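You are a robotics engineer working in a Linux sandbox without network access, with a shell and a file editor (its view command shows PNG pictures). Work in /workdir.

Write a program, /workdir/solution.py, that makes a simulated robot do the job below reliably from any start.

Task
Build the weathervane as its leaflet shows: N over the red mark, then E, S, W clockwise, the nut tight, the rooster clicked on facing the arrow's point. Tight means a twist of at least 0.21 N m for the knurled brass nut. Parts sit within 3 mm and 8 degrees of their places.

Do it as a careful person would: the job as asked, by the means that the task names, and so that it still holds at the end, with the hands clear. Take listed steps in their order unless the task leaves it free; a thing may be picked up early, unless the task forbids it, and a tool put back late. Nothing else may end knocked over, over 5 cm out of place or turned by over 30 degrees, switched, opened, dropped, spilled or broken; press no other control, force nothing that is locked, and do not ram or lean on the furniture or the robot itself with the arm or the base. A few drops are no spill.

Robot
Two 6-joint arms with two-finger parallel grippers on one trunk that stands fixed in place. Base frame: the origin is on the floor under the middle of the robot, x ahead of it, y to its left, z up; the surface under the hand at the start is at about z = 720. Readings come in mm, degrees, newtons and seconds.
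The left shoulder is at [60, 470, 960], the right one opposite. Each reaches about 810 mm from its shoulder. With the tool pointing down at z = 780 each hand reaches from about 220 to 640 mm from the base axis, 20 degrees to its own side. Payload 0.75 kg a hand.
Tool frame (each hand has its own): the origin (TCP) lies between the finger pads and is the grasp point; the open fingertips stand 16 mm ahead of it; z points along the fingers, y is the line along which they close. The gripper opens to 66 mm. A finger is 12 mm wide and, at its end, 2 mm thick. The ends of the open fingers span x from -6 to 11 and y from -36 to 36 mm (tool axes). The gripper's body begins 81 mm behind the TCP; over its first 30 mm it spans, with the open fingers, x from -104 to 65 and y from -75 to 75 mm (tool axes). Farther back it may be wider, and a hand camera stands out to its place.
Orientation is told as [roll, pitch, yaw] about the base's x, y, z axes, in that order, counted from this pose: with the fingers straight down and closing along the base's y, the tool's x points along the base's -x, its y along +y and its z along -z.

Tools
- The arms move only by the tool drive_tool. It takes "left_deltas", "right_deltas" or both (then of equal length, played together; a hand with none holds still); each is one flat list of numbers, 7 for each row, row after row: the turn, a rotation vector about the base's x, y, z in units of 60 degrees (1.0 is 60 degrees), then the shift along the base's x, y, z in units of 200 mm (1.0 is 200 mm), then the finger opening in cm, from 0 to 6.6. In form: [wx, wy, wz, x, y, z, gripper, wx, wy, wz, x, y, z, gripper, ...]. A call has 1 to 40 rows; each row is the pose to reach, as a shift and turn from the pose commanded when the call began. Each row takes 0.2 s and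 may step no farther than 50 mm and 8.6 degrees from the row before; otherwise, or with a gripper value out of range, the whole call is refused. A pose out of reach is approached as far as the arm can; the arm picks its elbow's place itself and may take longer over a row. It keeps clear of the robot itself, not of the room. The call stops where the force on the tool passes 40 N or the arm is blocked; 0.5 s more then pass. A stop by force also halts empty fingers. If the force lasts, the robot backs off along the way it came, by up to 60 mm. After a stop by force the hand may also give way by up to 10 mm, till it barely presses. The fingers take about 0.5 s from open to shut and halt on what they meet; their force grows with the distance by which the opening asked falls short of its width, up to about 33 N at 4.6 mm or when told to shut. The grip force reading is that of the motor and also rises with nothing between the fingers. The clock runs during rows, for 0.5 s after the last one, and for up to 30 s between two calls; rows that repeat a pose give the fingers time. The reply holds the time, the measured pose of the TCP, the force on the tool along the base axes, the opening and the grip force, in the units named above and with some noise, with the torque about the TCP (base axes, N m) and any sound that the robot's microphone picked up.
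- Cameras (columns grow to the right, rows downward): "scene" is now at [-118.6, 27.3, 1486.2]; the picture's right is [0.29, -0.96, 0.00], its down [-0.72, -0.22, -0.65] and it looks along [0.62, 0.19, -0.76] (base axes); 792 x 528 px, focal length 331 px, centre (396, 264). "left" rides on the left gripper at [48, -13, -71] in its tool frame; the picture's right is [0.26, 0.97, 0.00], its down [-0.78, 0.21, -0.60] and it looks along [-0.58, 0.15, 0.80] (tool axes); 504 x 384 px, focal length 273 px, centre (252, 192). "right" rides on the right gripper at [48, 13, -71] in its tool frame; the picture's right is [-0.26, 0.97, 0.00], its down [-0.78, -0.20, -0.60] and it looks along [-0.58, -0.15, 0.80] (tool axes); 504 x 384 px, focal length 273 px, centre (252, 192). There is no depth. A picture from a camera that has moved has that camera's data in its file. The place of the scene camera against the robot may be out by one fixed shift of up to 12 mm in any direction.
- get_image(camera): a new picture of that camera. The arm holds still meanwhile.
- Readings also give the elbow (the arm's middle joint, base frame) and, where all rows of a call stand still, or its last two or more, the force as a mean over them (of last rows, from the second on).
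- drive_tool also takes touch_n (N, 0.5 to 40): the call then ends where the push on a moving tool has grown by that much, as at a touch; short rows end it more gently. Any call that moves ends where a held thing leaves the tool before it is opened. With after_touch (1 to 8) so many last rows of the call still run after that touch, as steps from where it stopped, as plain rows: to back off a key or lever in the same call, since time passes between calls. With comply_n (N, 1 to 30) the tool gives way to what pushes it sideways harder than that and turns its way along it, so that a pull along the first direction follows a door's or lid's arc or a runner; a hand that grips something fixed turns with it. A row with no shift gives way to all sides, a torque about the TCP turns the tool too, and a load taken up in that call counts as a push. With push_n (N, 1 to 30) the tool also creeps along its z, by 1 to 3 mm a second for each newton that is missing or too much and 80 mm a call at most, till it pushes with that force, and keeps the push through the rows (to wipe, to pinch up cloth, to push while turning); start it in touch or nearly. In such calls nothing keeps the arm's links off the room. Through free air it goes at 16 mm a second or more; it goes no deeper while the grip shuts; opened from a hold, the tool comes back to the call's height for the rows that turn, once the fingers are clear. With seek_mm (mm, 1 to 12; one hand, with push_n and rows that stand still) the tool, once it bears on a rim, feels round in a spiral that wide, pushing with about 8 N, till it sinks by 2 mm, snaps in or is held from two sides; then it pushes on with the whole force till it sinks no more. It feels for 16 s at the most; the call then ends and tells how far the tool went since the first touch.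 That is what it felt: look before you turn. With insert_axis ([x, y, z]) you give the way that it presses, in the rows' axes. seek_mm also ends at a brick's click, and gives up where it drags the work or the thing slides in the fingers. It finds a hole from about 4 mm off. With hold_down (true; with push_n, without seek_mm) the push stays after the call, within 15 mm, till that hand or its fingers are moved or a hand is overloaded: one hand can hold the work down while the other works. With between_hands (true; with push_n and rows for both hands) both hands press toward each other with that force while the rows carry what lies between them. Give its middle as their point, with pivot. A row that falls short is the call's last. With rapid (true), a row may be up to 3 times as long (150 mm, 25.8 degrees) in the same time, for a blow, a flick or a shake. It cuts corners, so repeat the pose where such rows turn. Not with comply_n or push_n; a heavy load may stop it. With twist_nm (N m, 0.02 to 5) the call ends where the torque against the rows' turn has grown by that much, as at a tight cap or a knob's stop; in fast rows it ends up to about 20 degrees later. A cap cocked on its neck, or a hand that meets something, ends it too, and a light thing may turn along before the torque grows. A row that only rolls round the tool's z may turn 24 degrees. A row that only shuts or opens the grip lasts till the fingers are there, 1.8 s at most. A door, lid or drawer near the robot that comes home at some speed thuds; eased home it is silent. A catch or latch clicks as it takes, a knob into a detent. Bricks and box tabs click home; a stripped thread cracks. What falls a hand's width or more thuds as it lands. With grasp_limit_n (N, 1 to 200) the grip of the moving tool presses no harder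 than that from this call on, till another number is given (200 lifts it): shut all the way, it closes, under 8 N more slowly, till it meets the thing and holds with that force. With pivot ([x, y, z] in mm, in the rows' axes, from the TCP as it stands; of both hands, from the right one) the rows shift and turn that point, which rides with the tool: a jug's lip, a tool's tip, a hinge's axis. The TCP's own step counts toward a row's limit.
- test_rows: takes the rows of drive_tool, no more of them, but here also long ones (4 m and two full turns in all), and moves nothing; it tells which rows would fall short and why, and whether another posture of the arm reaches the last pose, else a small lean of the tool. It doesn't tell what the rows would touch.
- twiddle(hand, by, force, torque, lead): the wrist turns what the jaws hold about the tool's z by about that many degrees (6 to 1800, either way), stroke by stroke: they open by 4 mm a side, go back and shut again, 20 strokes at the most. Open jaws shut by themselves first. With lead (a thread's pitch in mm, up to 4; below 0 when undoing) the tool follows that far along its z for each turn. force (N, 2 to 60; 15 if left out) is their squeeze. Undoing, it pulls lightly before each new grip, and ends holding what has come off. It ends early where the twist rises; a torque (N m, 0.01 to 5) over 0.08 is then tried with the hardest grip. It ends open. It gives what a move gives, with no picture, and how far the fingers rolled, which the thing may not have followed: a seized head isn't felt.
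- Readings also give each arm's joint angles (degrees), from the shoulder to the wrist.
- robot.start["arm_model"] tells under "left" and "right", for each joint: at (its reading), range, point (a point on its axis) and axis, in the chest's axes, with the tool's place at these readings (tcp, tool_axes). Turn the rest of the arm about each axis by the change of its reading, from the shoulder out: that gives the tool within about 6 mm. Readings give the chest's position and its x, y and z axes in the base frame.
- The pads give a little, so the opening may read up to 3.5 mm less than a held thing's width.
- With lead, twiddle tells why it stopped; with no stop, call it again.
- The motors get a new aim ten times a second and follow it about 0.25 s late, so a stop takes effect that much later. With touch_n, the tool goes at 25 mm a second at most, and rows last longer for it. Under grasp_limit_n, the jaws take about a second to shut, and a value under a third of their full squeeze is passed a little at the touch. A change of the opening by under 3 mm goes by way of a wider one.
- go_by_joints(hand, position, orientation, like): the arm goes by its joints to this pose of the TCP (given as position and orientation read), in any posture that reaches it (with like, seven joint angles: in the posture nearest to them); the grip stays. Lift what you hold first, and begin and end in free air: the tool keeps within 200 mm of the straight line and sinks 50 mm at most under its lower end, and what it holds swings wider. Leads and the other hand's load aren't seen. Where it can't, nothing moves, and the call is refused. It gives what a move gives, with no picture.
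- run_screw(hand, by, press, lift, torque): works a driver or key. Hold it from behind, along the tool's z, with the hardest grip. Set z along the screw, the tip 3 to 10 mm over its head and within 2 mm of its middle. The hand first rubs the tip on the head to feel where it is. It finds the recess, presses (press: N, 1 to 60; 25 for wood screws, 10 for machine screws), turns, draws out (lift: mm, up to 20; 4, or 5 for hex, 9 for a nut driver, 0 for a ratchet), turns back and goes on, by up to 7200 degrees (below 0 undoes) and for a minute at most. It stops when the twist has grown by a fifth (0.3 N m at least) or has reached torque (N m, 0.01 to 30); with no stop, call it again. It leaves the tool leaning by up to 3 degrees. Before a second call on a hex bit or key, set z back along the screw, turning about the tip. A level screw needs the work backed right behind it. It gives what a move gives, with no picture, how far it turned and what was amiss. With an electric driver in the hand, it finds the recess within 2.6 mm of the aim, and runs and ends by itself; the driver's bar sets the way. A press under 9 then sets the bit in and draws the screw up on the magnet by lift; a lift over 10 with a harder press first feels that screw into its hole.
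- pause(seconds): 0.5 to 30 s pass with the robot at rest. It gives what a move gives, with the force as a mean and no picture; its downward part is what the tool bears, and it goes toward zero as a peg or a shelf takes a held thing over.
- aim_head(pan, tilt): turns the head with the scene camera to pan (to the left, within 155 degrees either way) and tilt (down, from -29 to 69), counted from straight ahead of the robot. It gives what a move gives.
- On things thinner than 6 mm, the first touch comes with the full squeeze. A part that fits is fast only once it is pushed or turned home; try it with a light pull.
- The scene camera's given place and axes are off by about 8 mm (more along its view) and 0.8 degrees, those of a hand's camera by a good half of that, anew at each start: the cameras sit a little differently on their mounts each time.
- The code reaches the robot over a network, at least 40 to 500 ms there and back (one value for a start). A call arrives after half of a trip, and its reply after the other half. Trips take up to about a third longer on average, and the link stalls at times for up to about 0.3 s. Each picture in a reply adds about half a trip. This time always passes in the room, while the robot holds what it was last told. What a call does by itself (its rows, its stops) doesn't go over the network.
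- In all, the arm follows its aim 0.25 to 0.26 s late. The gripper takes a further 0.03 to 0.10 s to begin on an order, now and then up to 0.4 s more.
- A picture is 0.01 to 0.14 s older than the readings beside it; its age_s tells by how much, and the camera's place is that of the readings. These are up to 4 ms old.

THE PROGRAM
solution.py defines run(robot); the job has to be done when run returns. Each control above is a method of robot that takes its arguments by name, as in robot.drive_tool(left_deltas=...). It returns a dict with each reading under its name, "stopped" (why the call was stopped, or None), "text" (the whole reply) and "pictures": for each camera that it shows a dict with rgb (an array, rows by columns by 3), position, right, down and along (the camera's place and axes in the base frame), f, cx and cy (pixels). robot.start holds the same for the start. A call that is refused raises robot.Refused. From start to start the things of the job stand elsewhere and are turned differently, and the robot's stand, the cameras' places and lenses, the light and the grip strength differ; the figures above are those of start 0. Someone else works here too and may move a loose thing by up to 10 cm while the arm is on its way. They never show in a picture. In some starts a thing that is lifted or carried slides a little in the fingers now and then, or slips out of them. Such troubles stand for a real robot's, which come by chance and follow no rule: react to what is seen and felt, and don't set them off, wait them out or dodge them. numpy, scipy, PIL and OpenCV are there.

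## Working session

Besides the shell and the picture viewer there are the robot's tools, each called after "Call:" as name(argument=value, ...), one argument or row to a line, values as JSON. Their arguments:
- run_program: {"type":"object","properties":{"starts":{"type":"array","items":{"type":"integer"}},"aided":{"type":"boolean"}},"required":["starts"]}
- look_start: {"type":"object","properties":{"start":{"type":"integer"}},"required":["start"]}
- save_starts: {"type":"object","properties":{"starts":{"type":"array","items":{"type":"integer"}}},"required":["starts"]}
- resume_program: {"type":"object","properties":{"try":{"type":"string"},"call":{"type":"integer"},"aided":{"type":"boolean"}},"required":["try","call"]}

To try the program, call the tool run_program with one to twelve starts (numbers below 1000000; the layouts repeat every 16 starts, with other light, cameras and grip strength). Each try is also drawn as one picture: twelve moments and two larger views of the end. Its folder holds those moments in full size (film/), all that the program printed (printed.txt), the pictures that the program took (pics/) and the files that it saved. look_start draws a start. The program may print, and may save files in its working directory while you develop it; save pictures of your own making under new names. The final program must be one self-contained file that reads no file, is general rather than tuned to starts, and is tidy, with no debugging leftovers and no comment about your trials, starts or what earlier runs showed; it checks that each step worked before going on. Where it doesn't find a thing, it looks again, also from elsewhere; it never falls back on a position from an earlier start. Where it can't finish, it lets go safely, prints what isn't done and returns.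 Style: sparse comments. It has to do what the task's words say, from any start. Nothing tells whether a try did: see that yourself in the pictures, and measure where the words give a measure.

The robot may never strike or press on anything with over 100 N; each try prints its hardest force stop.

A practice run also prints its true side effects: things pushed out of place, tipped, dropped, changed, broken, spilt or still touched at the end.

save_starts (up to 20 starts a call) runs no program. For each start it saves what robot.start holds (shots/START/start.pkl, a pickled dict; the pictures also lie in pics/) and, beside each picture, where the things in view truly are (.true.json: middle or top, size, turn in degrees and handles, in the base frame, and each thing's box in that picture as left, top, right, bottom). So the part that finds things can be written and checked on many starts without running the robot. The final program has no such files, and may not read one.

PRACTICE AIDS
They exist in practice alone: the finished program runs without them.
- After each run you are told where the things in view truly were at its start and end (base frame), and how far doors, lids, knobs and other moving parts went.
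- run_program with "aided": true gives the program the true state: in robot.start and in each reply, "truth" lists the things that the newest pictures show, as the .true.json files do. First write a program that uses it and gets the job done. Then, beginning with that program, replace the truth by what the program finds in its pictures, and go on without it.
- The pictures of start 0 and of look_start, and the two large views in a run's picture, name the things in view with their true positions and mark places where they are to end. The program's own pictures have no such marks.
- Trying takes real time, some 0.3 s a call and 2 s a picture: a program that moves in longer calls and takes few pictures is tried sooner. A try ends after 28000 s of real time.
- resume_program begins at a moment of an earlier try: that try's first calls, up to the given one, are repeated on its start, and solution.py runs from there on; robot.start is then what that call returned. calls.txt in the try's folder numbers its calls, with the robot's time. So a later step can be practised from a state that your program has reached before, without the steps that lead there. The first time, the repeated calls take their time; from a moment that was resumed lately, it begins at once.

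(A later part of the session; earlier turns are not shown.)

```bash
cd /workdir/dev; cat p9_job.py pz_run.txt
```

```text
# ---------------------------------------------------------------- the job

# twists as read, with about 0.07 N m of the wrist's friction in them
TIGHT, FIRM = 0.3, 0.34
STROKE, PITCH = 140.0, 1.0
JOLT, WANDER, SWING = spread(0.7, 0.7, 1.0, 1.0), spread(4, 0, 0, 7), spread(0.7, 0.3, 2.5, 12)
UNDER = np.array([(0, 0, 3), (0, 0, 0), (0, 0, -5), (0, 0, -12)])


class Builder:
    def __init__(self, robot):
        self.rig = Rig(robot)
        self.parts, self.finder = self.rig.parts, Finder(self.rig)
        self.base = self.parts["base"]
        self.tight = self.clicked = self.unsure = False
        self.strokes = self.tightenings = self.pointings = 0

    def host(self, name):
        return self.parts["cross" if name in LETTERS else "arrow" if name == "rooster" else "base"]

    def confirm(self, arm, part):
        """Looks at a part and its neighbours, and gives up those that don't stand where they should."""
        view, middle = self.rig.snap(arm), part.pose()[:3, 3]
        fit = self.rig.fit(arm.camera, view, part, doubt=spread(5, 2, 3, 6))
        gone = [part] if fit and fit.score < SURE and fit.trace.share > 0.25 else []
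        for other in [self.parts[name] for name in ORDER]:
            if other is not part and not other.built and np.linalg.norm(other.pose()[:3, 3] - middle) < 150:
                fit = self.rig.fit(arm.camera, view, other, 0.55, 0.8)
                gone += [other] if fit and fit.score < 0.22 else []
        for other in gone:
            other.lose()
        if gone:
            raise Trouble("the %s isn't where it was" % gone[0].name)

    def take(self, part, plan):
        rig, arm = self.rig, plan.arm

        def tool(back):
            return backed(part.pose() @ plan.grip, back)

        part.tried.append((arm, tool(0)))
        rig.park(rig.other(arm))
        arm.asked = plan.opening
        rig.travel(arm, arm.solve(tool(45)))
        self.confirm(arm, part)
        arm.slide(tool(14))
        arm.settle(tool(14), PAD, 1.2, 2.5, 3)
        arm.slide(tool(0), step=5)
        arm.settle(tool(0), PAD, 0.8, 0.9, 4)
        if apart(arm.tool.pose(), tool(0))[0] < 5.5:
            if part.name in LETTERS and lean(part.pose()) > 70:
                arm.slide(raised(tool(0), -2.5), step=1, free=False)
            arm.grip(0)
        if not -5 < arm.opening - plan.width < 2.5 or arm.opening < 1:
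            self.back_off(arm, plan.opening)
            part.loosen(spread(3, 1, 3, 5))
            raise Trouble("the fingers didn't get the %s" % part.name)
        part.attach(arm.tool)
        part.loosen(spread(1, 0.7, 2, 3))
        arm.held, arm.gripped, arm.plan = part, arm.opening, plan

    def back_off(self, arm, opening):
        arm.grip(opening)
        tool = arm.tool.pose()
        if not arm.slide(backed(tool, 45), step=12):
            arm.slide(raised(tool, 30), step=12)

    def let_go(self, plan, parent):
        arm, part = plan.arm, plan.arm.held
        arm.relax()
        part.attach(parent)
        arm.held = None
        part.loosen(spread(0.8, 1.5, 1.2, 3))
        self.back_off(arm, plan.opening)

    def shove(self, part, goal):
        """Slides or turns a part without lifting it, with a new grip wherever the arm runs out of room."""
        for _ in range(4):
            scene = self.rig.scene()
            distance, angle = apart(scene[part.name], goal)[0], abs(wrap(heading(goal) - heading(scene[part.name])))
            if distance < 12 and angle < (7 if part is self.base else 4):
                return
            if part is self.base and not can_haul(scene["base"], goal):
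                raise Trouble("the base didn't follow the hand")
            plans = (shoving(self.rig, part.name, scene, pose) for pose in blend(scene[part.name], goal, 4)[::-1])
            plan = next(filter(None, plans), None)
            if plan is None:
                raise Trouble("no grip to move the %s with" % part.name)
            arm, aim, parent = plan.arm, plan.goal, part.parent
            self.take(part, plan)
            before, ease = part.pose(), 8 if part is self.base else 0
            for _ in range(4):
                arm.slide(*(raised(pose, ease) @ inv(part.local) for pose in haul(before, aim)), step=12, free=False)
                miss, turn = (plan.goal - part.pose())[:2, 3], wrap(heading(plan.goal) - heading(part.pose()))
                if np.hypot(*miss) < 5 and abs(turn) < 2:
                    break
                before, aim = aim, shift(*0.8 * miss, 0) @ aim @ rz(0.8 * turn)
            slipped = abs(arm.opening - arm.gripped) > 1
            self.let_go(plan, parent)
            if slipped:
                raise Trouble("the %s turned in the fingers" % part.name)
            if part is self.base:
                self.finder.stand_on_board(part)
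                self.finder.glance()
            else:
                self.confirm(arm, part)

    def watch(self, worker, part, host, target, way):
        """Brings the other hand's camera to look across the direction that is known least."""
        pose, covariance = self.rig.belief.predict(host, part)
        doubt = (host.pose() @ pose)[:3, :2] @ np.linalg.eigh(covariance[:2, :2])[1][:, 1]
        observer = self.rig.other(worker)
        there = self.rig.face(observer, target + UNDER, (170, 220, 280, 350), lambda s: 4 * (s @ doubt) ** 2 + 3 * s[:, 2] ** 2,
                              but=[host, part], others=[None, *way])
        return [observer, worker] if there else [worker]

    def play(self, part):
        """How a held part may have slid between the pads or turned about them."""
        pads = adjoint(inv(part.local) @ shift(*PAD))
        return pads @ np.diag(np.array([4, 0.5, 5, 2 * DEG, 9 * DEG, 2 * DEG]) ** 2) @ pads.T

    def compare(self, arms, part, host):
        """Measures the part against its host from each hand: the best scores of both, and the correction."""
        rig, best = self.rig, {part: 0, host: 0}
        views, before = [rig.snap(arm) for arm in arms], inv(host.pose()) @ part.pose()
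        doubt = self.play(part) if any(arm.held is part for arm in rig.arms) else spread(2, 5, 4, 6)
        for arm, view in zip(arms, views):
            rig.fit_vane(arm.camera, view, doubt=WANDER)
        for arm, view in zip(arms, views):
            fits = [(host, rig.fit(arm.camera, view, host, 0.48, doubt=SWING if host.name == "arrow" else None)),
                    (part, rig.fit(arm.camera, view, part, doubt=doubt))]
            if host is self.base:
                fits.append((host, rig.fit(arm.camera, view, host, 0.48, shape=ROD)))
            for thing, fit in fits:
                best[thing] = max(best[thing], fit.score if fit else 0)
        return best[part], best[host], np.linalg.norm((inv(host.pose()) @ part.pose() - before)[:2, 3])

    def line_up(self, arm, watchers, host, goal):
        """Holds the part at the goal (in the host's frame), looking and correcting until both agree."""
        part = arm.held
        for k in range(5):
            part.loosen(0.1 * JOLT)
            *scores, change = self.compare(watchers, part, host)
            seen = scores[0] > 0.45, scores[1] > 0.5
            if k and all(seen) and change < 0.8:
                return
            part.loosen(0 if seen[0] else spread(3, 3, 5, 5))
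            (self.base if host.name == "cross" else host).loosen(0 if seen[1] else spread(3, 0, 0, 5))
            if all(seen):
                arm.slide(host.pose() @ raised(goal, 2) @ inv(part.local), step=5)
                arm.settle(host.pose() @ goal @ inv(part.local), part.local[:3, 3], 0.7, 4, 3)
        if not all(seen):
            raise Trouble("the %s can't be lined up" % part.name)

    def check_grip(self, plan, turns=(0,)):
        """Makes sure that the hand can bring the part to its goal, or to a turn of it, the way it now holds it."""
        arm, part = plan.arm, plan.arm.held
        distance, angle = apart(inv(part.local), plan.grip)
        rise = gates(part.name)[0] + 12 - (NUT_LOOSE - STACK["nut"]) * (part.name == "nut")
        if distance > 4 or angle > 6 or np.isnan(arm.solve(raised(plan.goal, rise) @ inv(part.local))).any():
            plan.goal = adapted(self.rig, plan, rise, turns)
            if plan.goal is None:
                raise Trouble("the %s has shifted too far in the fingers" % part.name)

    def thread(self, arm, host, goal, heights):
        """Lowers the held part through each gate to the goal; tells whether it came to bear there."""
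        part = arm.held

        def at(height):
            return host.pose() @ raised(goal, height) @ inv(part.local)

        def over():
            return (inv(host.pose()) @ part.pose() - goal)[2, 3]

        for gate in heights:
            if over() > gate - 3:
                arm.slide(at(gate + 4), step=4, free=False)
                arm.settle(at(gate + 3.5), part.local[:3, 3], 0.4, 3, 3)
                arm.slide(at(gate - 7), step=2, free=False)
            if over() > gate - 3:
                arm.press(4, seek_mm=3)
                self.base.loosen(spread(1.5, 0, 0, 1.5))
            if over() > gate - 3:
                return False
        for depth in (3, 7):
            arm.slide(at(-depth), step=6 if over() > 15 else 2, free=False)
            if over() < 1.5 and part.name not in LETTERS:
                return True
        return abs(over()) < 4.5

    def insert(self, plan, host, heights):
        """Carries the held part over its seat, threads it on and lets go; tells whether it shows there."""
        rig, arm, part = self.rig, plan.arm, plan.arm.held
        goal = inv(host.pose()) @ plan.goal

        def at(height):
            return host.pose() @ raised(goal, height) @ inv(part.local)

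        hovers = arm.solve([at(heights[0] + room) for room in (20, 16, 12)])
        rig.travel(arm, hovers[np.isfinite(hovers[:, 0]).argmax()])
        part.loosen(JOLT)
        self.compare([arm], part, host)
        way = [q for q in arm.solve([at(h) for h in np.linspace(0, heights[0], 3)]) if q[0] > LOW[0]]
        watchers = self.watch(arm, part, host, apply(plan.goal, (0, 0, heights[0])), way)
        for _ in range(3):
            self.line_up(arm, watchers, host, raised(goal, heights[0] + 8))
            if host.name != "board":
                self.check_grip(plan)
            rig.heard = ""
            if self.thread(arm, host, goal, heights) and (part.name != "rooster" or self.click(arm)):
                self.let_go(plan, host)
                part.put(host, goal, spread(0.7, 0.6, 3, 6) if part.name == "arrow" else spread(0.5, 0.5, 1, 3))
                return self.compare(watchers, part, host)[0] > 0.36
            arm.slide(raised(arm.tool.pose(), (at(heights[0] + 12) - arm.tool.pose())[2, 3]), step=4)
            part.loosen(4 * JOLT)
            host.loosen(spread(1, 0.1, 0.1, 2))
        raise Trouble("the %s doesn't go on" % part.name)

    def click(self, arm):
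        for force in (6, 12, 18):
            if not self.rig.heard:
                arm.press(force)
        self.clicked = bool(self.rig.heard)
        return self.clicked

    def set_down(self, plan):
        arm, part = plan.arm, plan.arm.held
        if part.name in LETTERS and lean(plan.goal) < 25:
            self.insert(plan, self.parts["board"], [TAB])
            return
        self.rig.travel(arm, arm.solve(raised(plan.goal, 30) @ inv(part.local)))
        part.loosen(JOLT)
        self.compare([arm], part, self.parts["board"])
        arm.slide(raised(plan.goal, 8) @ inv(part.local), step=5)
        arm.settle(raised(plan.goal, 6) @ inv(part.local), part.local[:3, 3], 2, 3, 2)
        arm.slide(raised(plan.goal, -3) @ inv(part.local), step=2, free=False)
        self.let_go(plan, self.parts["board"])
        self.confirm(arm, part)

    def lift(self, part, plan):
        """Takes a part and raises it clear of whatever it stands on or in."""
        local = inv(self.base.pose()) @ part.pose()
        on_rod, low = np.hypot(*local[:2, 3]) < 10, apply(local, part.shape.corners)[:, 2].min()
        self.take(part, plan)
        self.clicked &= part.name != "rooster"
        plan.arm.slide(raised(plan.arm.tool.pose(), max(30, on_rod * (ROD_TOP + 20 - low))), step=6)
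        self.rig.fit(plan.arm.camera, self.rig.snap(plan.arm), part, doubt=self.play(part))

    def relay(self, name, site, flat=False):
        """Sets a part where it is easier to take; tells whether there was a way."""
        plan = staging(self.rig, name, self.rig.scene(), site, flat)
        if plan:
            self.lift(self.parts[name], plan)
            self.set_down(plan)
        return bool(plan)

    def access(self, name):
        """A plan to mount a part, for which it or its neighbour may first have to be set elsewhere."""
        for k in range(5):
            plan, site = mounting(self.rig, name, self.rig.scene()), self.base.pose()
            if plan and (k or plan.cost < 12 or name in LETTERS):
                return plan
            if not (self.relay(name, site) or plan or self.relay(name, site, flat=True)):
                other = obstacle(self.rig, name, self.rig.scene())
                if not (other and self.relay(other, site)):
                    break
        raise Trouble("no grip brings the %s to its place" % name)

    def offset(self, name):
        """How far a part is from its seat: sideways and up (mm), and in its turn (degrees)."""
        scene = self.rig.scene()
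        goals = alike(name, seat(name, scene))
        x, y, z = (inv(goals[0]) @ scene[name])[:3, 3]
        free = name == "arrow" or SYMMETRY.get(name) is ROUND
        return np.hypot(x, y), z, lean(scene[name]) if free else min(apart(goal, scene[name])[1] for goal in goals)

    def seated(self, name):
        """A part that is in at all slides home by its weight, so only a plain miss counts."""
        aside, over, turn = self.offset(name)
        most = 7 if name in LETTERS else 4.5 + (NUT_LOOSE - STACK["nut"]) * (name == "nut")
        return aside < 7 and -7 < over < most and turn < 15 and (self.clicked or name != "rooster")

    def mount(self, name):
        part, host = self.parts[name], self.host(name)
        if not self.seated(name):
            plan = self.access(name)
            rest = (NUT_LOOSE - STACK["nut"]) * (name == "nut")
            plan.goal = raised(plan.goal, rest)
            self.lift(part, plan)
            self.check_grip(plan, range(0, 360, 5) if name == "arrow" else SYMMETRY.get(name, (0,)))
            if not self.insert(plan, host, [gate - rest for gate in gates(name)]) or not self.seated(name):
                part.lose()
                raise Trouble("the %s doesn't sit right" % name)
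        if name in ("nut", "arrow", "rooster"):
            part.attach(host)
        else:
            goal = min(alike(name, seat(name, self.rig.scene())), key=lambda goal: apart(goal, part.pose())[1])
            part.put(host, inv(host.pose()) @ goal, spread(0.5, 0.2, 0.3, 1.5))
        part.built = True

    def mount_letter(self):
        names = [name for name in LETTERS if not self.parts[name].built]
        self.mount(easiest_letter(self.rig, names, self.rig.scene())[1])

    def tighten(self):
        """Turns the nut down in strokes of the wrist, with the tool upright over the rod."""
        rig, base, nut = self.rig, self.base, self.parts["nut"]
        height = np.clip((inv(base.pose()) @ nut.pose())[2, 3], STACK["nut"], NUT_LOOSE)

        def posture(arm, over):
            q = arm.solve([over_nut(base.pose(), height + over, turn) for turn in ROUND])
            return np.r_[q[np.nan_to_num(np.abs(q[:, 5] + STROKE), nan=999).argmin(), :5], -STROKE]

        def look(arms):
            nut.put(base, shift(0, 0, height), spread(0.3, 0.7, 0.3, 15))
            base.loosen(spread(1, 0, 0, 1.5))
            self.compare(arms, nut, base)

        arm = min(rig.arms, key=lambda arm: strain(posture(arm, 22)))
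        rig.park(rig.other(arm))
        arm.asked = 42
        rig.travel(arm, posture(arm, 22))
        look([arm])
        watchers = self.watch(arm, nut, base, apply(nut.pose(), (0, 0, 7)), [posture(arm, 0)])
        arm.slide(arm.frames(posture(arm, 12))[6], step=5)
        twists = []
        for _ in range(20):
            look(watchers)
            if not self.strokes and self.offset("nut")[1] < 0:
                nut.put(base, upturned("nut", place("nut")), spread(0.5, 1, 1, 15))
                nut.built = False
                print("Setback: the nut is upside down and slid past its thread")
                return
            if np.abs(posture(arm, 0) - arm.q).max() > 4:
                arm.swing([posture(arm, 2)])
            tool = arm.frames(posture(arm, 0))[6]
            arm.settle(tool, (0, 0, PAD[2]), 0.5, 1.2, 5)
            if apart(arm.tool.pose(), tool)[0] > 4:
                arm.swing([posture(arm, 12)])
                continue
            arm.grip(0)
            if not 22.5 < arm.opening < 30:
                self.back_off(arm, 42)
                raise Trouble("the fingers didn't get the nut")
            turned, twist = self.stroke(arm)
            self.strokes += 1
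            arm.relax()
            arm.grip(42)
            height = max(STACK["nut"], height - turned / 360 * PITCH)
            twists += [twist] if twist > 0.2 else []
            if twist > FIRM or len(twists) == 3:
                break
            arm.swing([np.r_[arm.q[:5], -STROKE]])
        arm.slide(raised(arm.tool.pose(), 22))
        look(watchers)
        self.tight = max(twists, default=0) > TIGHT and self.offset("nut")[1] < 3.5
        self.tightenings += 1
        nut.put(base, place("nut") if self.tight else shift(0, 0, height), spread(0.3, 0.7, 0.3, 15))
        if not self.tight:
            raise Trouble("the nut isn't tight")

    def stroke(self, arm):
        """One turn of the wrist; where the twist rises, it goes on in small steps. Gives the turn and the twist read."""
        start, readings, twist = arm.q[5], [0.0], 0.0
        for _ in range(3):
            arm.follow([np.r_[arm.q[:5], roll] for roll in [*np.arange(arm.q[5] + 7, STROKE, 7), STROKE]], free=False, twist_nm=0.2)
            if "force" not in arm.stopped:
                break
        if "torque" in arm.stopped:
            posture = arm.q
            for roll in np.arange(posture[5] + 4, min(posture[5] + 35, HIGH[5]), 2.5):
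                arm.follow([np.r_[posture[:5], roll]], free=False, hold=3)
                readings.append(arm.reply[arm.side + "_moment"][2])
                twist = max(twist, np.mean(readings[-2:]))
                if twist > FIRM + 0.02:
                    break
        return arm.q[5] - start, twist

    def prepare(self):
        """Slides the base to where the arms can work on it, after moving what would be in the way."""
        site, relays = choose_site(self.rig, self.rig.scene())
        for name in relays:
            if not self.relay(name, site) and in_the_way(self.rig.scene(), site, name):
                raise Trouble("the %s stays in the base's way" % name)
        self.shove(self.base, site)

    def point_arrow(self):
        self.pointings += 1
        self.shove(self.parts["arrow"], seat("arrow", self.rig.scene()))

    def unload(self, arm):
        """Puts down whatever the hand holds; what is only being shoved is let go."""
        part = arm.held
        try:
            plan = None if part is self.base or part.built else putting_down(self.rig, arm, self.rig.scene())
            if plan:
                self.set_down(plan)
        finally:
            if arm.held:
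                if not (part is self.base or part.built):
                    self.lower(arm)
                self.let_go(arm.plan, self.host(part.name) if part.built else None)

    def lower(self, arm):
        """The last resort: lowers the held part over a free spot, whichever way up it is."""
        part, scene = arm.held, self.rig.scene()
        poses, costs = free_poses("cupola" if part.shape.radius < 50 else "roof", without(scene, part.name), scene["base"])
        corners = apply(part.pose(), part.shape.corners)
        tools = np.repeat(arm.tool.pose()[None], len(poses), 0)
        tools[:, :3, 3] += poses[:, :3, 3] - (*corners[:, :2].mean(0), corners[:, 2].min())
        costs = costs + awkward(arm, tools)
        if costs.min(initial=np.inf) < np.inf:
            with suppress(Trouble):
                self.rig.travel(arm, arm.solve(raised(tools[costs.argmin()], 30)))
                arm.slide(tools[costs.argmin()], step=4)

    def clear_hands(self):
        """Empties the hands and draws them back, upward first, as things may not be where they were."""
        for arm in self.rig.arms:
            with suppress(Trouble):
                if arm.held:
                    self.unload(arm)
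                elif arm.asked == 0:
                    self.back_off(arm, arm.opening + 13)
        self.rig.searching = True
        for arm in self.rig.arms:
            try:
                self.rig.park(arm)
            except Trouble:
                self.rig.searching = False
                with suppress(Trouble):
                    self.back_off(arm, min(OPEN, arm.opening + 10))
                    self.rig.park(arm)

    def attempt(self, step, tries=5):
        """Does a step; after any trouble, empties the hands, looks over everything and tries again."""
        for k in range(tries):
            try:
                if self.unsure or self.finder.missing():
                    self.clear_hands()
                    self.finder.take_stock()
                    self.unsure = False
                return step()
            except Exception as trouble:
                self.unsure = True
                print("Setback:", trouble)
                if k == tries - 1:
                    raise

    def review(self):
        """Looks at the finished vane from both sides, and takes back what doesn't sit right."""
        finder = self.finder
        for arm, (height, bearing) in product(self.rig.arms, ((230, -30), (170, 30))):
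            finder.visit(arm, apply(self.base.pose(), (0, 0, height)), bearing, 30, 240)
        finder.relocate()
        self.parts["arrow"].loosen(0.2 * SWING)
        for name in ["cross", *LETTERS, "arrow", "rooster"]:
            finder.refine(self.parts[name], 0.5)
        finder.refresh()
        for name in ["rooster", "arrow", *LETTERS]:
            if finder.absent(self.parts[name], 0.33):
                self.parts[name].lose()
        finder.shots = []

    def remaining(self):
        """What is still to do, in its order: words for it, and the step (None where there is no more to try)."""
        steps = [("the %s isn't on" % name, partial(self.mount, name)) for name in STACK if not self.parts[name].built]
        steps += [("the nut isn't known to be tight", self.tighten if self.tightenings < 2 else None)] * (not self.tight)
        steps += [("the %s isn't in its slot" % name, self.mount_letter) for name in LETTERS if not self.parts[name].built]
        if not self.parts["arrow"].built:
            steps += [("the arrow isn't on", partial(self.mount, "arrow"))]
        elif abs(wrap(heading(self.parts["arrow"].pose()) - heading(self.base.pose()))) > 5.5:
            steps += [("the arrow doesn't point west", self.point_arrow if self.pointings < 4 else None)]
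        return steps + [("the rooster isn't on", partial(self.mount, "rooster"))] * (not self.parts["rooster"].built)

    def pending(self):
        return [step for _, step in self.remaining() if step]

    def next_step(self):
        for step in self.pending()[:1]:
            step()

    def steps(self):
        yield self.finder.survey
        yield self.prepare_if_possible
        for _ in range(3):
            for _ in range(25):
                if self.pending():
                    yield partial(self.attempt, self.next_step)
            yield partial(self.attempt, self.review)
            if not self.pending():
                break

    def prepare_if_possible(self):
        with suppress(Exception):
            self.attempt(self.prepare, tries=4)


def run(robot):
    builder = Builder(robot)
    try:
        for step in builder.steps():
            step()
    except Exception as trouble:
        print("Giving up:", trouble)
    finally:
        builder.clear_hands()
    for words, _ in builder.remaining():
        print("Not done:", words)
```

```bash
cd /workdir/dev; cat harness.py m.py; cat w5.py; ls ../runs | tail -30
```

```text
# ---- development only
import pickle as _pickle, time as _time, traceback as _tb
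np.set_printoptions(precision=1, suppress=True, linewidth=200)
NAMES={'weathervane base':'base','louvred cupola':'cupola','copper roof':'roof','large copper ball':'large ball','compass cross':'cross','small copper ball':'small ball','north letter':'N','east letter':'E','south letter':'S','west letter':'W','vane arrow':'arrow','knurled brass nut':'nut','painted rooster':'rooster','grey parts board':'board'}
def tpose(t):
    k=NAMES[t['name']]; z=t['foot_top_z'][0] if t['tilt']<2 else t['centre'][2]-t['size'][2]/2
    return shift(*t['centre'][:2],z)@rz(t['yaw'])@shift(6.5*(k=='rooster'),0,0)
CAP=1e9;DROP={}
class Cap(BaseException): pass
class Rec:
    def __init__(s, robot):
        s.robot=robot; s.start=robot.start; s.Refused=robot.Refused; s.log=[('start',{},robot.start)]; s.truth={}; s.seen={}; s.n=0; s.np=0; s.t0=_time.time(); s.t=0; s.see(robot.start)
    def see(s,r):
        s.t=r.get('t',s.t)
        for t in r.get('truth') or []:
            if t['name'] in NAMES:
                k=NAMES[t['name']]; o=s.truth.get(k); s.truth[k]=t
                if o and getattr(s,'rig',0) and not any(a.held and (s.rig.parts[k] is a.held or s.rig.parts[k].rides(a.held)) for a in s.rig.arms) and s.rig.parts[k].known:
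                    d=np.linalg.norm(np.subtract(o['centre'],t['centre'])); e=np.linalg.norm(apply(s.rig.parts[k].pose(),SHAPES[k].middle)-t['centre'])
                    if d>6 and e>18: s.say('MOVED',tr(s,k),'from',o['centre'])
    def __getattr__(s,name):
        f=getattr(s.robot,name)
        def g(**kw):
            if s.t>CAP: raise Cap()
            r=f(**kw); s.n+=1; s.see(r); s.last=r
            c=dict(r)
            if r.get('pictures'):
                s.np+=1; c['pictures']={k:{**p,'rgb':cv2.imencode('.png',p['rgb'])[1]} for k,p in r['pictures'].items()}
            s.log.append((name,kw,c))
            if r.get('stopped') or 'heard' in r.get('text',''): s.say('!!',name,[l[:110] for l in r['text'].split('\n') if not l.startswith(('left','right','chest','head ','t:'))])
            return r
        return g
    def save(s): _pickle.dump(s.log,open('log.pkl','wb'))
    def say(s,*a,loud=False):
        line='[%d %.0fs %.0fr] '%(s.n,s.t,_time.time()-s.t0)+' '.join(map(str,a))
        with open('trace.txt','a') as f: f.write(line+'\n')
        if loud: print(line,flush=True)
def tr(rec,k):
    t=rec.truth[k]; return '%s true %s yaw %s tilt %s z %s'%(k,t['centre'],t['yaw'],t['tilt'],t['foot_top_z'])
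def ps(T): return '(%.1f %.1f %.1f y%.1f l%.1f)'%(*T[:3,3],heading(T),lean(T))
def sc(fits): return ' '.join('%s:%.2f'%(p.name[:5],f.score) for p,f in fits.items() if f)
def mark(rec,rig,label,extra=None):
    N=rig.belief.nodes; ix=lambda n:None if n is None else N.index(n)
    S=dict(n=rec.n,start=rec.start,P=rig.belief.covariance,nodes=[(ix(n.parent),n.local) for n in N],truth=rec.truth,extra=extra,
        parts={k:{a:v for a,v in vars(p).items() if a not in('belief','parent','local','slot','shape','tried')} for k,p in rig.parts.items()},
        arms=[dict(offsets=a.joints.offsets,q=a.q,held=a.held and a.held.name,v={k:getattr(a,k) for k in('mount','gripped','asked','opening','way','bias','band','aim','wanted','reply','overlap','difference')}) for a in rig.arms])
    _pickle.dump(S,open('ck_%s.pkl'%label,'wb')); rec.say('== mark',label) if not label.isdigit() else None
def restore(rec,path,rig=None):
    S=_pickle.load(open(path,'rb')); rec.start=S['start']; rec.n=S['n']; rec.truth=S['truth']; rig=rig or Rig(rec); N=rig.belief.nodes
    rig.belief.covariance=S['P']
    for n,(p,l) in zip(N,S['nodes']): n.parent=None if p is None else N[p]; n.local=l
    for k,v in S['parts'].items(): vars(rig.parts[k]).update(v)
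    for a,d in zip(rig.arms,S['arms']):
        a.joints.offsets=d['offsets']; a.joints.read(d['q']); a.held=d['held'] and rig.parts[d['held']]; vars(a).update(d['v'])
    rig.extra=S['extra']
    return rig
def d6(T): return untwist(T)*[1,1,1,57.3,57.3,57.3]
def mark_job(rec,b,k): mark(rec,b.rig,str(k),dict(k=k,head=b.finder.head,searching=b.rig.searching,b={a:getattr(b,a) for a in('tight','clicked','unsure','strokes','tightenings','pointings')})); rec.say('== step',k,'cpu %.0f'%_time.process_time())
def restore_job(rec,b,path):
    restore(rec,path,b.rig); vars(b).update(b.rig.extra.get('b') or dict(tight=b.rig.extra['tight'])); b.finder.head=b.rig.extra['head']; b.rig.searching=b.rig.extra.get('searching',False); return b.rig.extra['k']
def ds(p): return 'NONE' if not p else '%s%d w%.0f x%.0f(%.1f)'%(p.arm.side[0].upper(),round(180-lean(p.grip)),p.width,apply(p.grip,PAD)[0],p.cost)
def trel(rec,k,host='base'):
    if k not in rec.truth or host not in rec.truth: return '-'
    T=inv(tpose(rec.truth[host]))@tpose(rec.truth[k]); return 'T(%.0f %.0f %.0f y%.0f l%d)'%(*T[:3,3],heading(T),rec.truth[k]['tilt'])
def instrument(rec):
    fits=[]
    def wrap_(cls,name,after,before=None):
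        f=getattr(cls,name)
        def g(self,*a,**k):
            x=before and before(self,*a,**k); r=f(self,*a,**k); after(self,r,x,*a,**k); return r
        setattr(cls,name,g)
    def scores():
        t=' '.join(fits); fits.clear(); return t
    def on_fit(self,r,x,cam,view,part,*a,**k):
        fits.append('%s.%s:%s'%('LR'[cam is self.arms[1].camera],'rod' if k.get('shape') is ROD else 'van' if len(a)>3 else part.name[:3],'-' if r is None else int(100*r.score))); del fits[:-14]
    wrap_(Rig,'fit',on_fit)
    rel=lambda p,h:ps(inv(h.pose())@p.pose())
    wrap_(Builder,'take',lambda s,r,x,part,plan:rec.say('took',part.name,ds(plan),'open',plan.arm.opening,scores(),'err',d6(inv(plan.grip)@inv(part.local))[:3]),lambda s,*a:fits.clear())
    wrap_(Builder,'lift',lambda s,r,x,part,plan:rec.say(' lifted',scores(),'in hand',d6(plan.grip@part.local),plan.arm.opening))
    wrap_(Builder,'compare',lambda s,r,x,arms,part,host:rec.say('  see',x,scores(),rel(part,host),trel(rec,part.name,host.name)),lambda s,arms,part,host:rel(part,host))
    wrap_(Builder,'thread',lambda s,r,x,arm,host,goal,h:rec.say(' thread',r,d6(inv(host.pose()@goal)@arm.held.pose()),arm.reply[arm.side+'_force'],trel(rec,arm.held.name,host.name)))
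    wrap_(Builder,'set_down',lambda s,r,x,plan:rec.say(' set down',scores(),ps(x.pose()),tr(rec,x.name)),lambda s,plan:plan.arm.held)
    wrap_(Builder,'shove',lambda s,r,x,part,goal:rec.say('shoved',scores(),ps(part.pose()),'goal',ps(goal),tr(rec,part.name),))
    wrap_(Builder,'mount',lambda s,r,x,name:rec.say('mounted',name,np.array(s.offset(name)),trel(rec,name)))
    wrap_(Builder,'stroke',lambda s,r,x,arm:rec.say(' stroke %.0f %.2f'%r,arm.q,arm.opening,arm.reply[arm.side+'_moment'],s.tight,trel(rec,'nut'),tr(rec,'base')))
    wrap_(Arm,'settle',lambda s,r,x,tool,*a,**k:apart(s.tool.pose(),tool)[0]>4 and rec.say('  unsettled',(s.tool.pose()-tool)[:3,3],s.q,s.reply[s.side+'_force']))
    wrap_(Arm,'press',lambda s,r,x,*a,**k:rec.say('  pressed',a,k,'moved',(s.tool.pose()-x)[:3,3]),lambda s,*a,**k:s.tool.pose())
    def err(f,k):
        if k not in rec.truth: return '-'
        T=f.base.pose()@inv(tpose(rec.truth['base']))@tpose(rec.truth[k]); P=f.parts[k].pose(); c=f.base.pose()@inv(tpose(rec.truth['base']))@np.r_[rec.truth[k]['centre'],1]
        return 'err %s yaw %.0f lean %.0f/%d'%((apply(P,SHAPES[k].middle)-c[:3]).round(0),0 if SYMMETRY.get(k) is ROUND else wrap(heading(P)-heading(T),(SYMMETRY.get(k) or (0,360))[1]),lean(P),rec.truth[k]['tilt'])
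    wrap_(Finder,'candidates',lambda s,r,x,part,sp,tum:rec.say('  cands',part.name,['','tumbled','propped'][tum],len(s.shots),[(int(100*v),*(inv(s.board.pose())@P)[:3,3].round().astype(int).tolist(),int(lean(P))) for v,P in sorted(r,key=lambda f:-f[0])[:3]]))
    wrap_(Finder,'accept',lambda s,r,x,part,pose:rec.say(' found',part.name,scores(),err(s,part.name)),lambda *a:fits.clear())
    wrap_(Finder,'find_letters',lambda s,r,x:rec.say(' letters',[(k,s.parts[k].known and err(s,k)) for k in LETTERS]))
    wrap_(Finder,'find_mark',lambda s,r,x:rec.say(' board',len(s.shots),err(s,'board'),ps(s.base.pose()),tr(rec,'base')))
    wrap_(Finder,'follow_base',lambda s,r,x:rec.say(' base',ps(x),ps(s.base.pose()),tr(rec,'base')),lambda s:s.base.pose())
    wrap_(Finder,'judge',lambda s,r,x,part,pose,shots=None:(shots or part.known) and fits.append('%s:%d/%d'%(part.name[:3],100*r[0],r[1])))
    wrap_(Finder,'read_letters',lambda s,r,x,shots:rec.say('  read',' '.join(t.split('/')[0] for t in scores().split())),lambda *a:fits.clear())
    wrap_(Finder,'find',lambda *a:0,lambda s,part,n:part.lost and rec.say(' seek',part.name,scores(),tr(rec,part.name)))
    wrap_(Finder,'relocate',lambda s,r,x:rec.say(' reloc',len(s.shots),scores(),err(s,'board')),lambda s:fits.clear())
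    wrap_(Finder,'take_stock',lambda s,r,x:rec.say(' stocked',scores()))
    wrap_(Builder,'review',lambda s,r,x:rec.say('review',[(k,np.array(s.offset(k)),trel(rec,k)) for k in ORDER if s.parts[k].known],[a for a,_ in s.remaining()]))
    wrap_(Builder,'clear_hands',lambda *a:0,lambda s:rec.say('TROUBLE',repr(__import__('sys').exc_info()[1]),scores(),[a.held and a.held.name for a in s.rig.arms]))
    rng=np.random.default_rng(int(abs(sum(rec.start['left_position']+rec.start['right_position']))*10)); todo={k for k,p in DROP.items() if rng.random()<p}
    if 'letter' in todo: todo.add(LETTERS[rng.integers(4)])
    rec.say('will drop',todo)
    def drop(s,r,x,part,plan):
        if part.name in todo and s.tight:
            todo.discard(part.name); arm=plan.arm; T=arm.tool.pose(); way=shift(*(rng.uniform(0,.2)*(s.base.pose()-part.pose())[:2,3]+rng.normal(size=2)*12),rng.uniform(10,60))@T
            q=arm.solve(way)
            if not np.isnan(q).any() and Room(s.rig,arm).gaps(q,8).min()>=8: arm.slide(way)
            rec.say('DROP',part.name,ps(part.pose())); arm.grip(min(66,arm.opening+25)); arm.grip(0); arm.grip(0)
    wrap_(Builder,'lift',drop)
    wrap_(Builder,'relay',lambda s,r,x,name,site,flat=False:r or rec.say('no relay',name,flat))
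    def guard(name):
        f=getattr(Builder,name)
        def g(s):
            try: return f(s)
            except Trouble: raise
            except Exception: rec.say('BUG',_tb.format_exc()); raise
        setattr(Builder,name,g)
    for name in ('next_step','prepare','review'): guard(name)
    f1=Finder.take_stock
    def ts(s):
        try: return f1(s)
        except Trouble: raise
        except Exception: rec.say('BUG',_tb.format_exc()); raise
    Finder.take_stock=ts
    f0=Trouble.__init__
    Trouble.__init__=lambda s,m:(f0(s,m),rec.say('RAISE',m,' '.join(fits)))[0]
    wrap_(Arm,'follow',lambda s,r,x,path,free=True,hold=1,**k:hold==3 and rec.say('   wring %.1f %.1f'%(path[-1][5],s.q[5]),s.reply[s.side+'_moment']))
def true_pose(rec,k):
    t=rec.truth[k]; T=tpose(t)
    if t['tilt']>=2 and k!='board':
        B=tpose(rec.truth['board']); p=(inv(B)@T)[:2,3]; over=np.abs(p)-(270,140); n=np.zeros(3); i=over.argmax(); n[i]=np.sign(p[i]); n=B[:3,:3]@n
        R=rot(np.cross(UP,n)*t['tilt']*DEG)@T[:3,:3]; T=frame(np.array(t['centre'])-R@SHAPES[k].middle,R)
    return T


def run(robot):
    rec=Rec(robot); instrument(rec); b=None
    try:
        if RESUME: rec.start=_pickle.load(open(RESUME,'rb'))['start']
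        b=Builder(rec); rec.rig=b.rig; k=first=0
        if RESUME: k=first=restore_job(rec,b,RESUME)
        for j,step in enumerate(b.steps()):
            if j>=min(first,2) and k<=LAST:
                step(); k+=1; mark_job(rec,b,k)
    except Cap: print('CAP')
    except Trouble as t: print('Gave up:',t)
    except Exception: _tb.print_exc(limit=-4,file=__import__('sys').stdout); rec.say(_tb.format_exc())
    finally:
        rec.t0=rec.t0; globals()['CAP']=1e9
        try: b.clear_hands()
        except Exception: rec.say(_tb.format_exc())
        rec.save(); print(rec.n,'calls',[a for a,_ in b.remaining()])
from ck import *
rng=np.random.default_rng(int(sys.argv[1])); names=sys.argv[3].split(',')
runs=['023_start%d'%s for s in (20,23,26,28,30,31,32,34)]+['024_start%d'%s for s in (24,25,27,29,35,36,37,46,49,50)]
def state(run,name):
    for k in range(2,16):
        try: b=load(run,k)
        except FileNotFoundError: return
        if all(b.rig.parts[n].built for n in needs(name)) and not b.rig.parts[name].built: return b,k
def chain(rig,name,sc):
    out=[]
    for k in range(5):
        plan,site=mounting(rig,name,sc),sc['base']
        if plan and (k or plan.cost<12 or name in LETTERS): return out+['mount '+ds(plan)],True
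        s=staging(rig,name,sc,site); who=name
        if not s and plan: continue
        s=s or staging(rig,name,sc,site,True)
        if not s:
            who=obstacle(rig,name,sc); s=who and staging(rig,who,sc,site)
        if not s: return out,False
        out.append('%s->l%.0f %s'%(who[:5],lean(s.goal),ds(s))); sc={**sc,who:s.goal}
    return out,False
for it in range(int(sys.argv[2])):
    run=runs[rng.integers(len(runs))]; name=names[it%len(names)]; name=LETTERS[rng.integers(4)] if name=='L' else name
    st=state(run,name)
    if not st: continue
    b,k=st; rig=b.rig; full=rig.scene(); sc=without(full,name); sh=SHAPES[name]
    others=np.concatenate([apply(p,SHAPES[o].points) for o,p in sc.items() if o!='board']+[apply(sc['board'],skin(SHAPES['board'].solids[1:],4))]); tree=cKDTree(others[others[:,2]<765,:2])
    touch=rng.random()<.4
    while 1:
        T=rz(rng.uniform(0,360))@rx(rng.choice([t for t in TUMBLES[name] if t!=50 and (t!=180 or name!='nut')]) if name!='cross' else 0); T[:2,3]=full[name][:2,3]+rng.normal(size=2)*55+(sc['base']-full[name])[:2,3]*rng.uniform(0,.9)-apply(T,sh.middle)[:2]
        over=b.finder.overhang(apply(T,sh.points[::4]))
        T[2,3]=sc['board'][2,3]+BOARD_TOP*(over.min()<0)-apply(T,sh.corners)[:,2].min()
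        slab=np.abs(apply(inv(sc['base'])@T,sh.points)[:,:2]).max(1)
        if slab.max()<57+sh.radius*.6: T[2,3]+=20; gap=tree.query(apply(T,sh.points)[:,:2])[0].min(); ok=slab.min()>29 and name in REVERSIBLE
        else: gap=tree.query(apply(T,sh.points)[:,:2])[0].min(); ok=gap>1 and slab.min()>57 and (gap<4 or not touch)
        if ok and (over.max()<0 or over.min()>1) and T[0,3]>255: break
    sc[name]=T; t=time.time(); out,ok=chain(rig,name,sc)
    print('ok  ' if ok else 'FAIL',run[:3]+run[9:],k,name,T[:3,3].round(),'l%.0f gap %.0f slab %.0f'%(lean(T),gap,slab.min()-57),out,'%.0fs'%(time.time()-t),flush=True)
    if not ok: pickle.dump((run,k,name,T),open('/tmp/case_%s_%d.pkl'%(sys.argv[1],it),'wb'))
023_start31
023_start32
023_start33
023_start34
023_start38
024_start24
024_start25
024_start27
024_start29
024_start35
024_start36
024_start37
024_start39
024_start42
024_start46
024_start49
024_start50
025_start39
026_start51
026_start52
026_start53
026_start54
026_start55
026_start56
026_start57
026_start58
026_start59
026_start60
026_start61
026_start62
```

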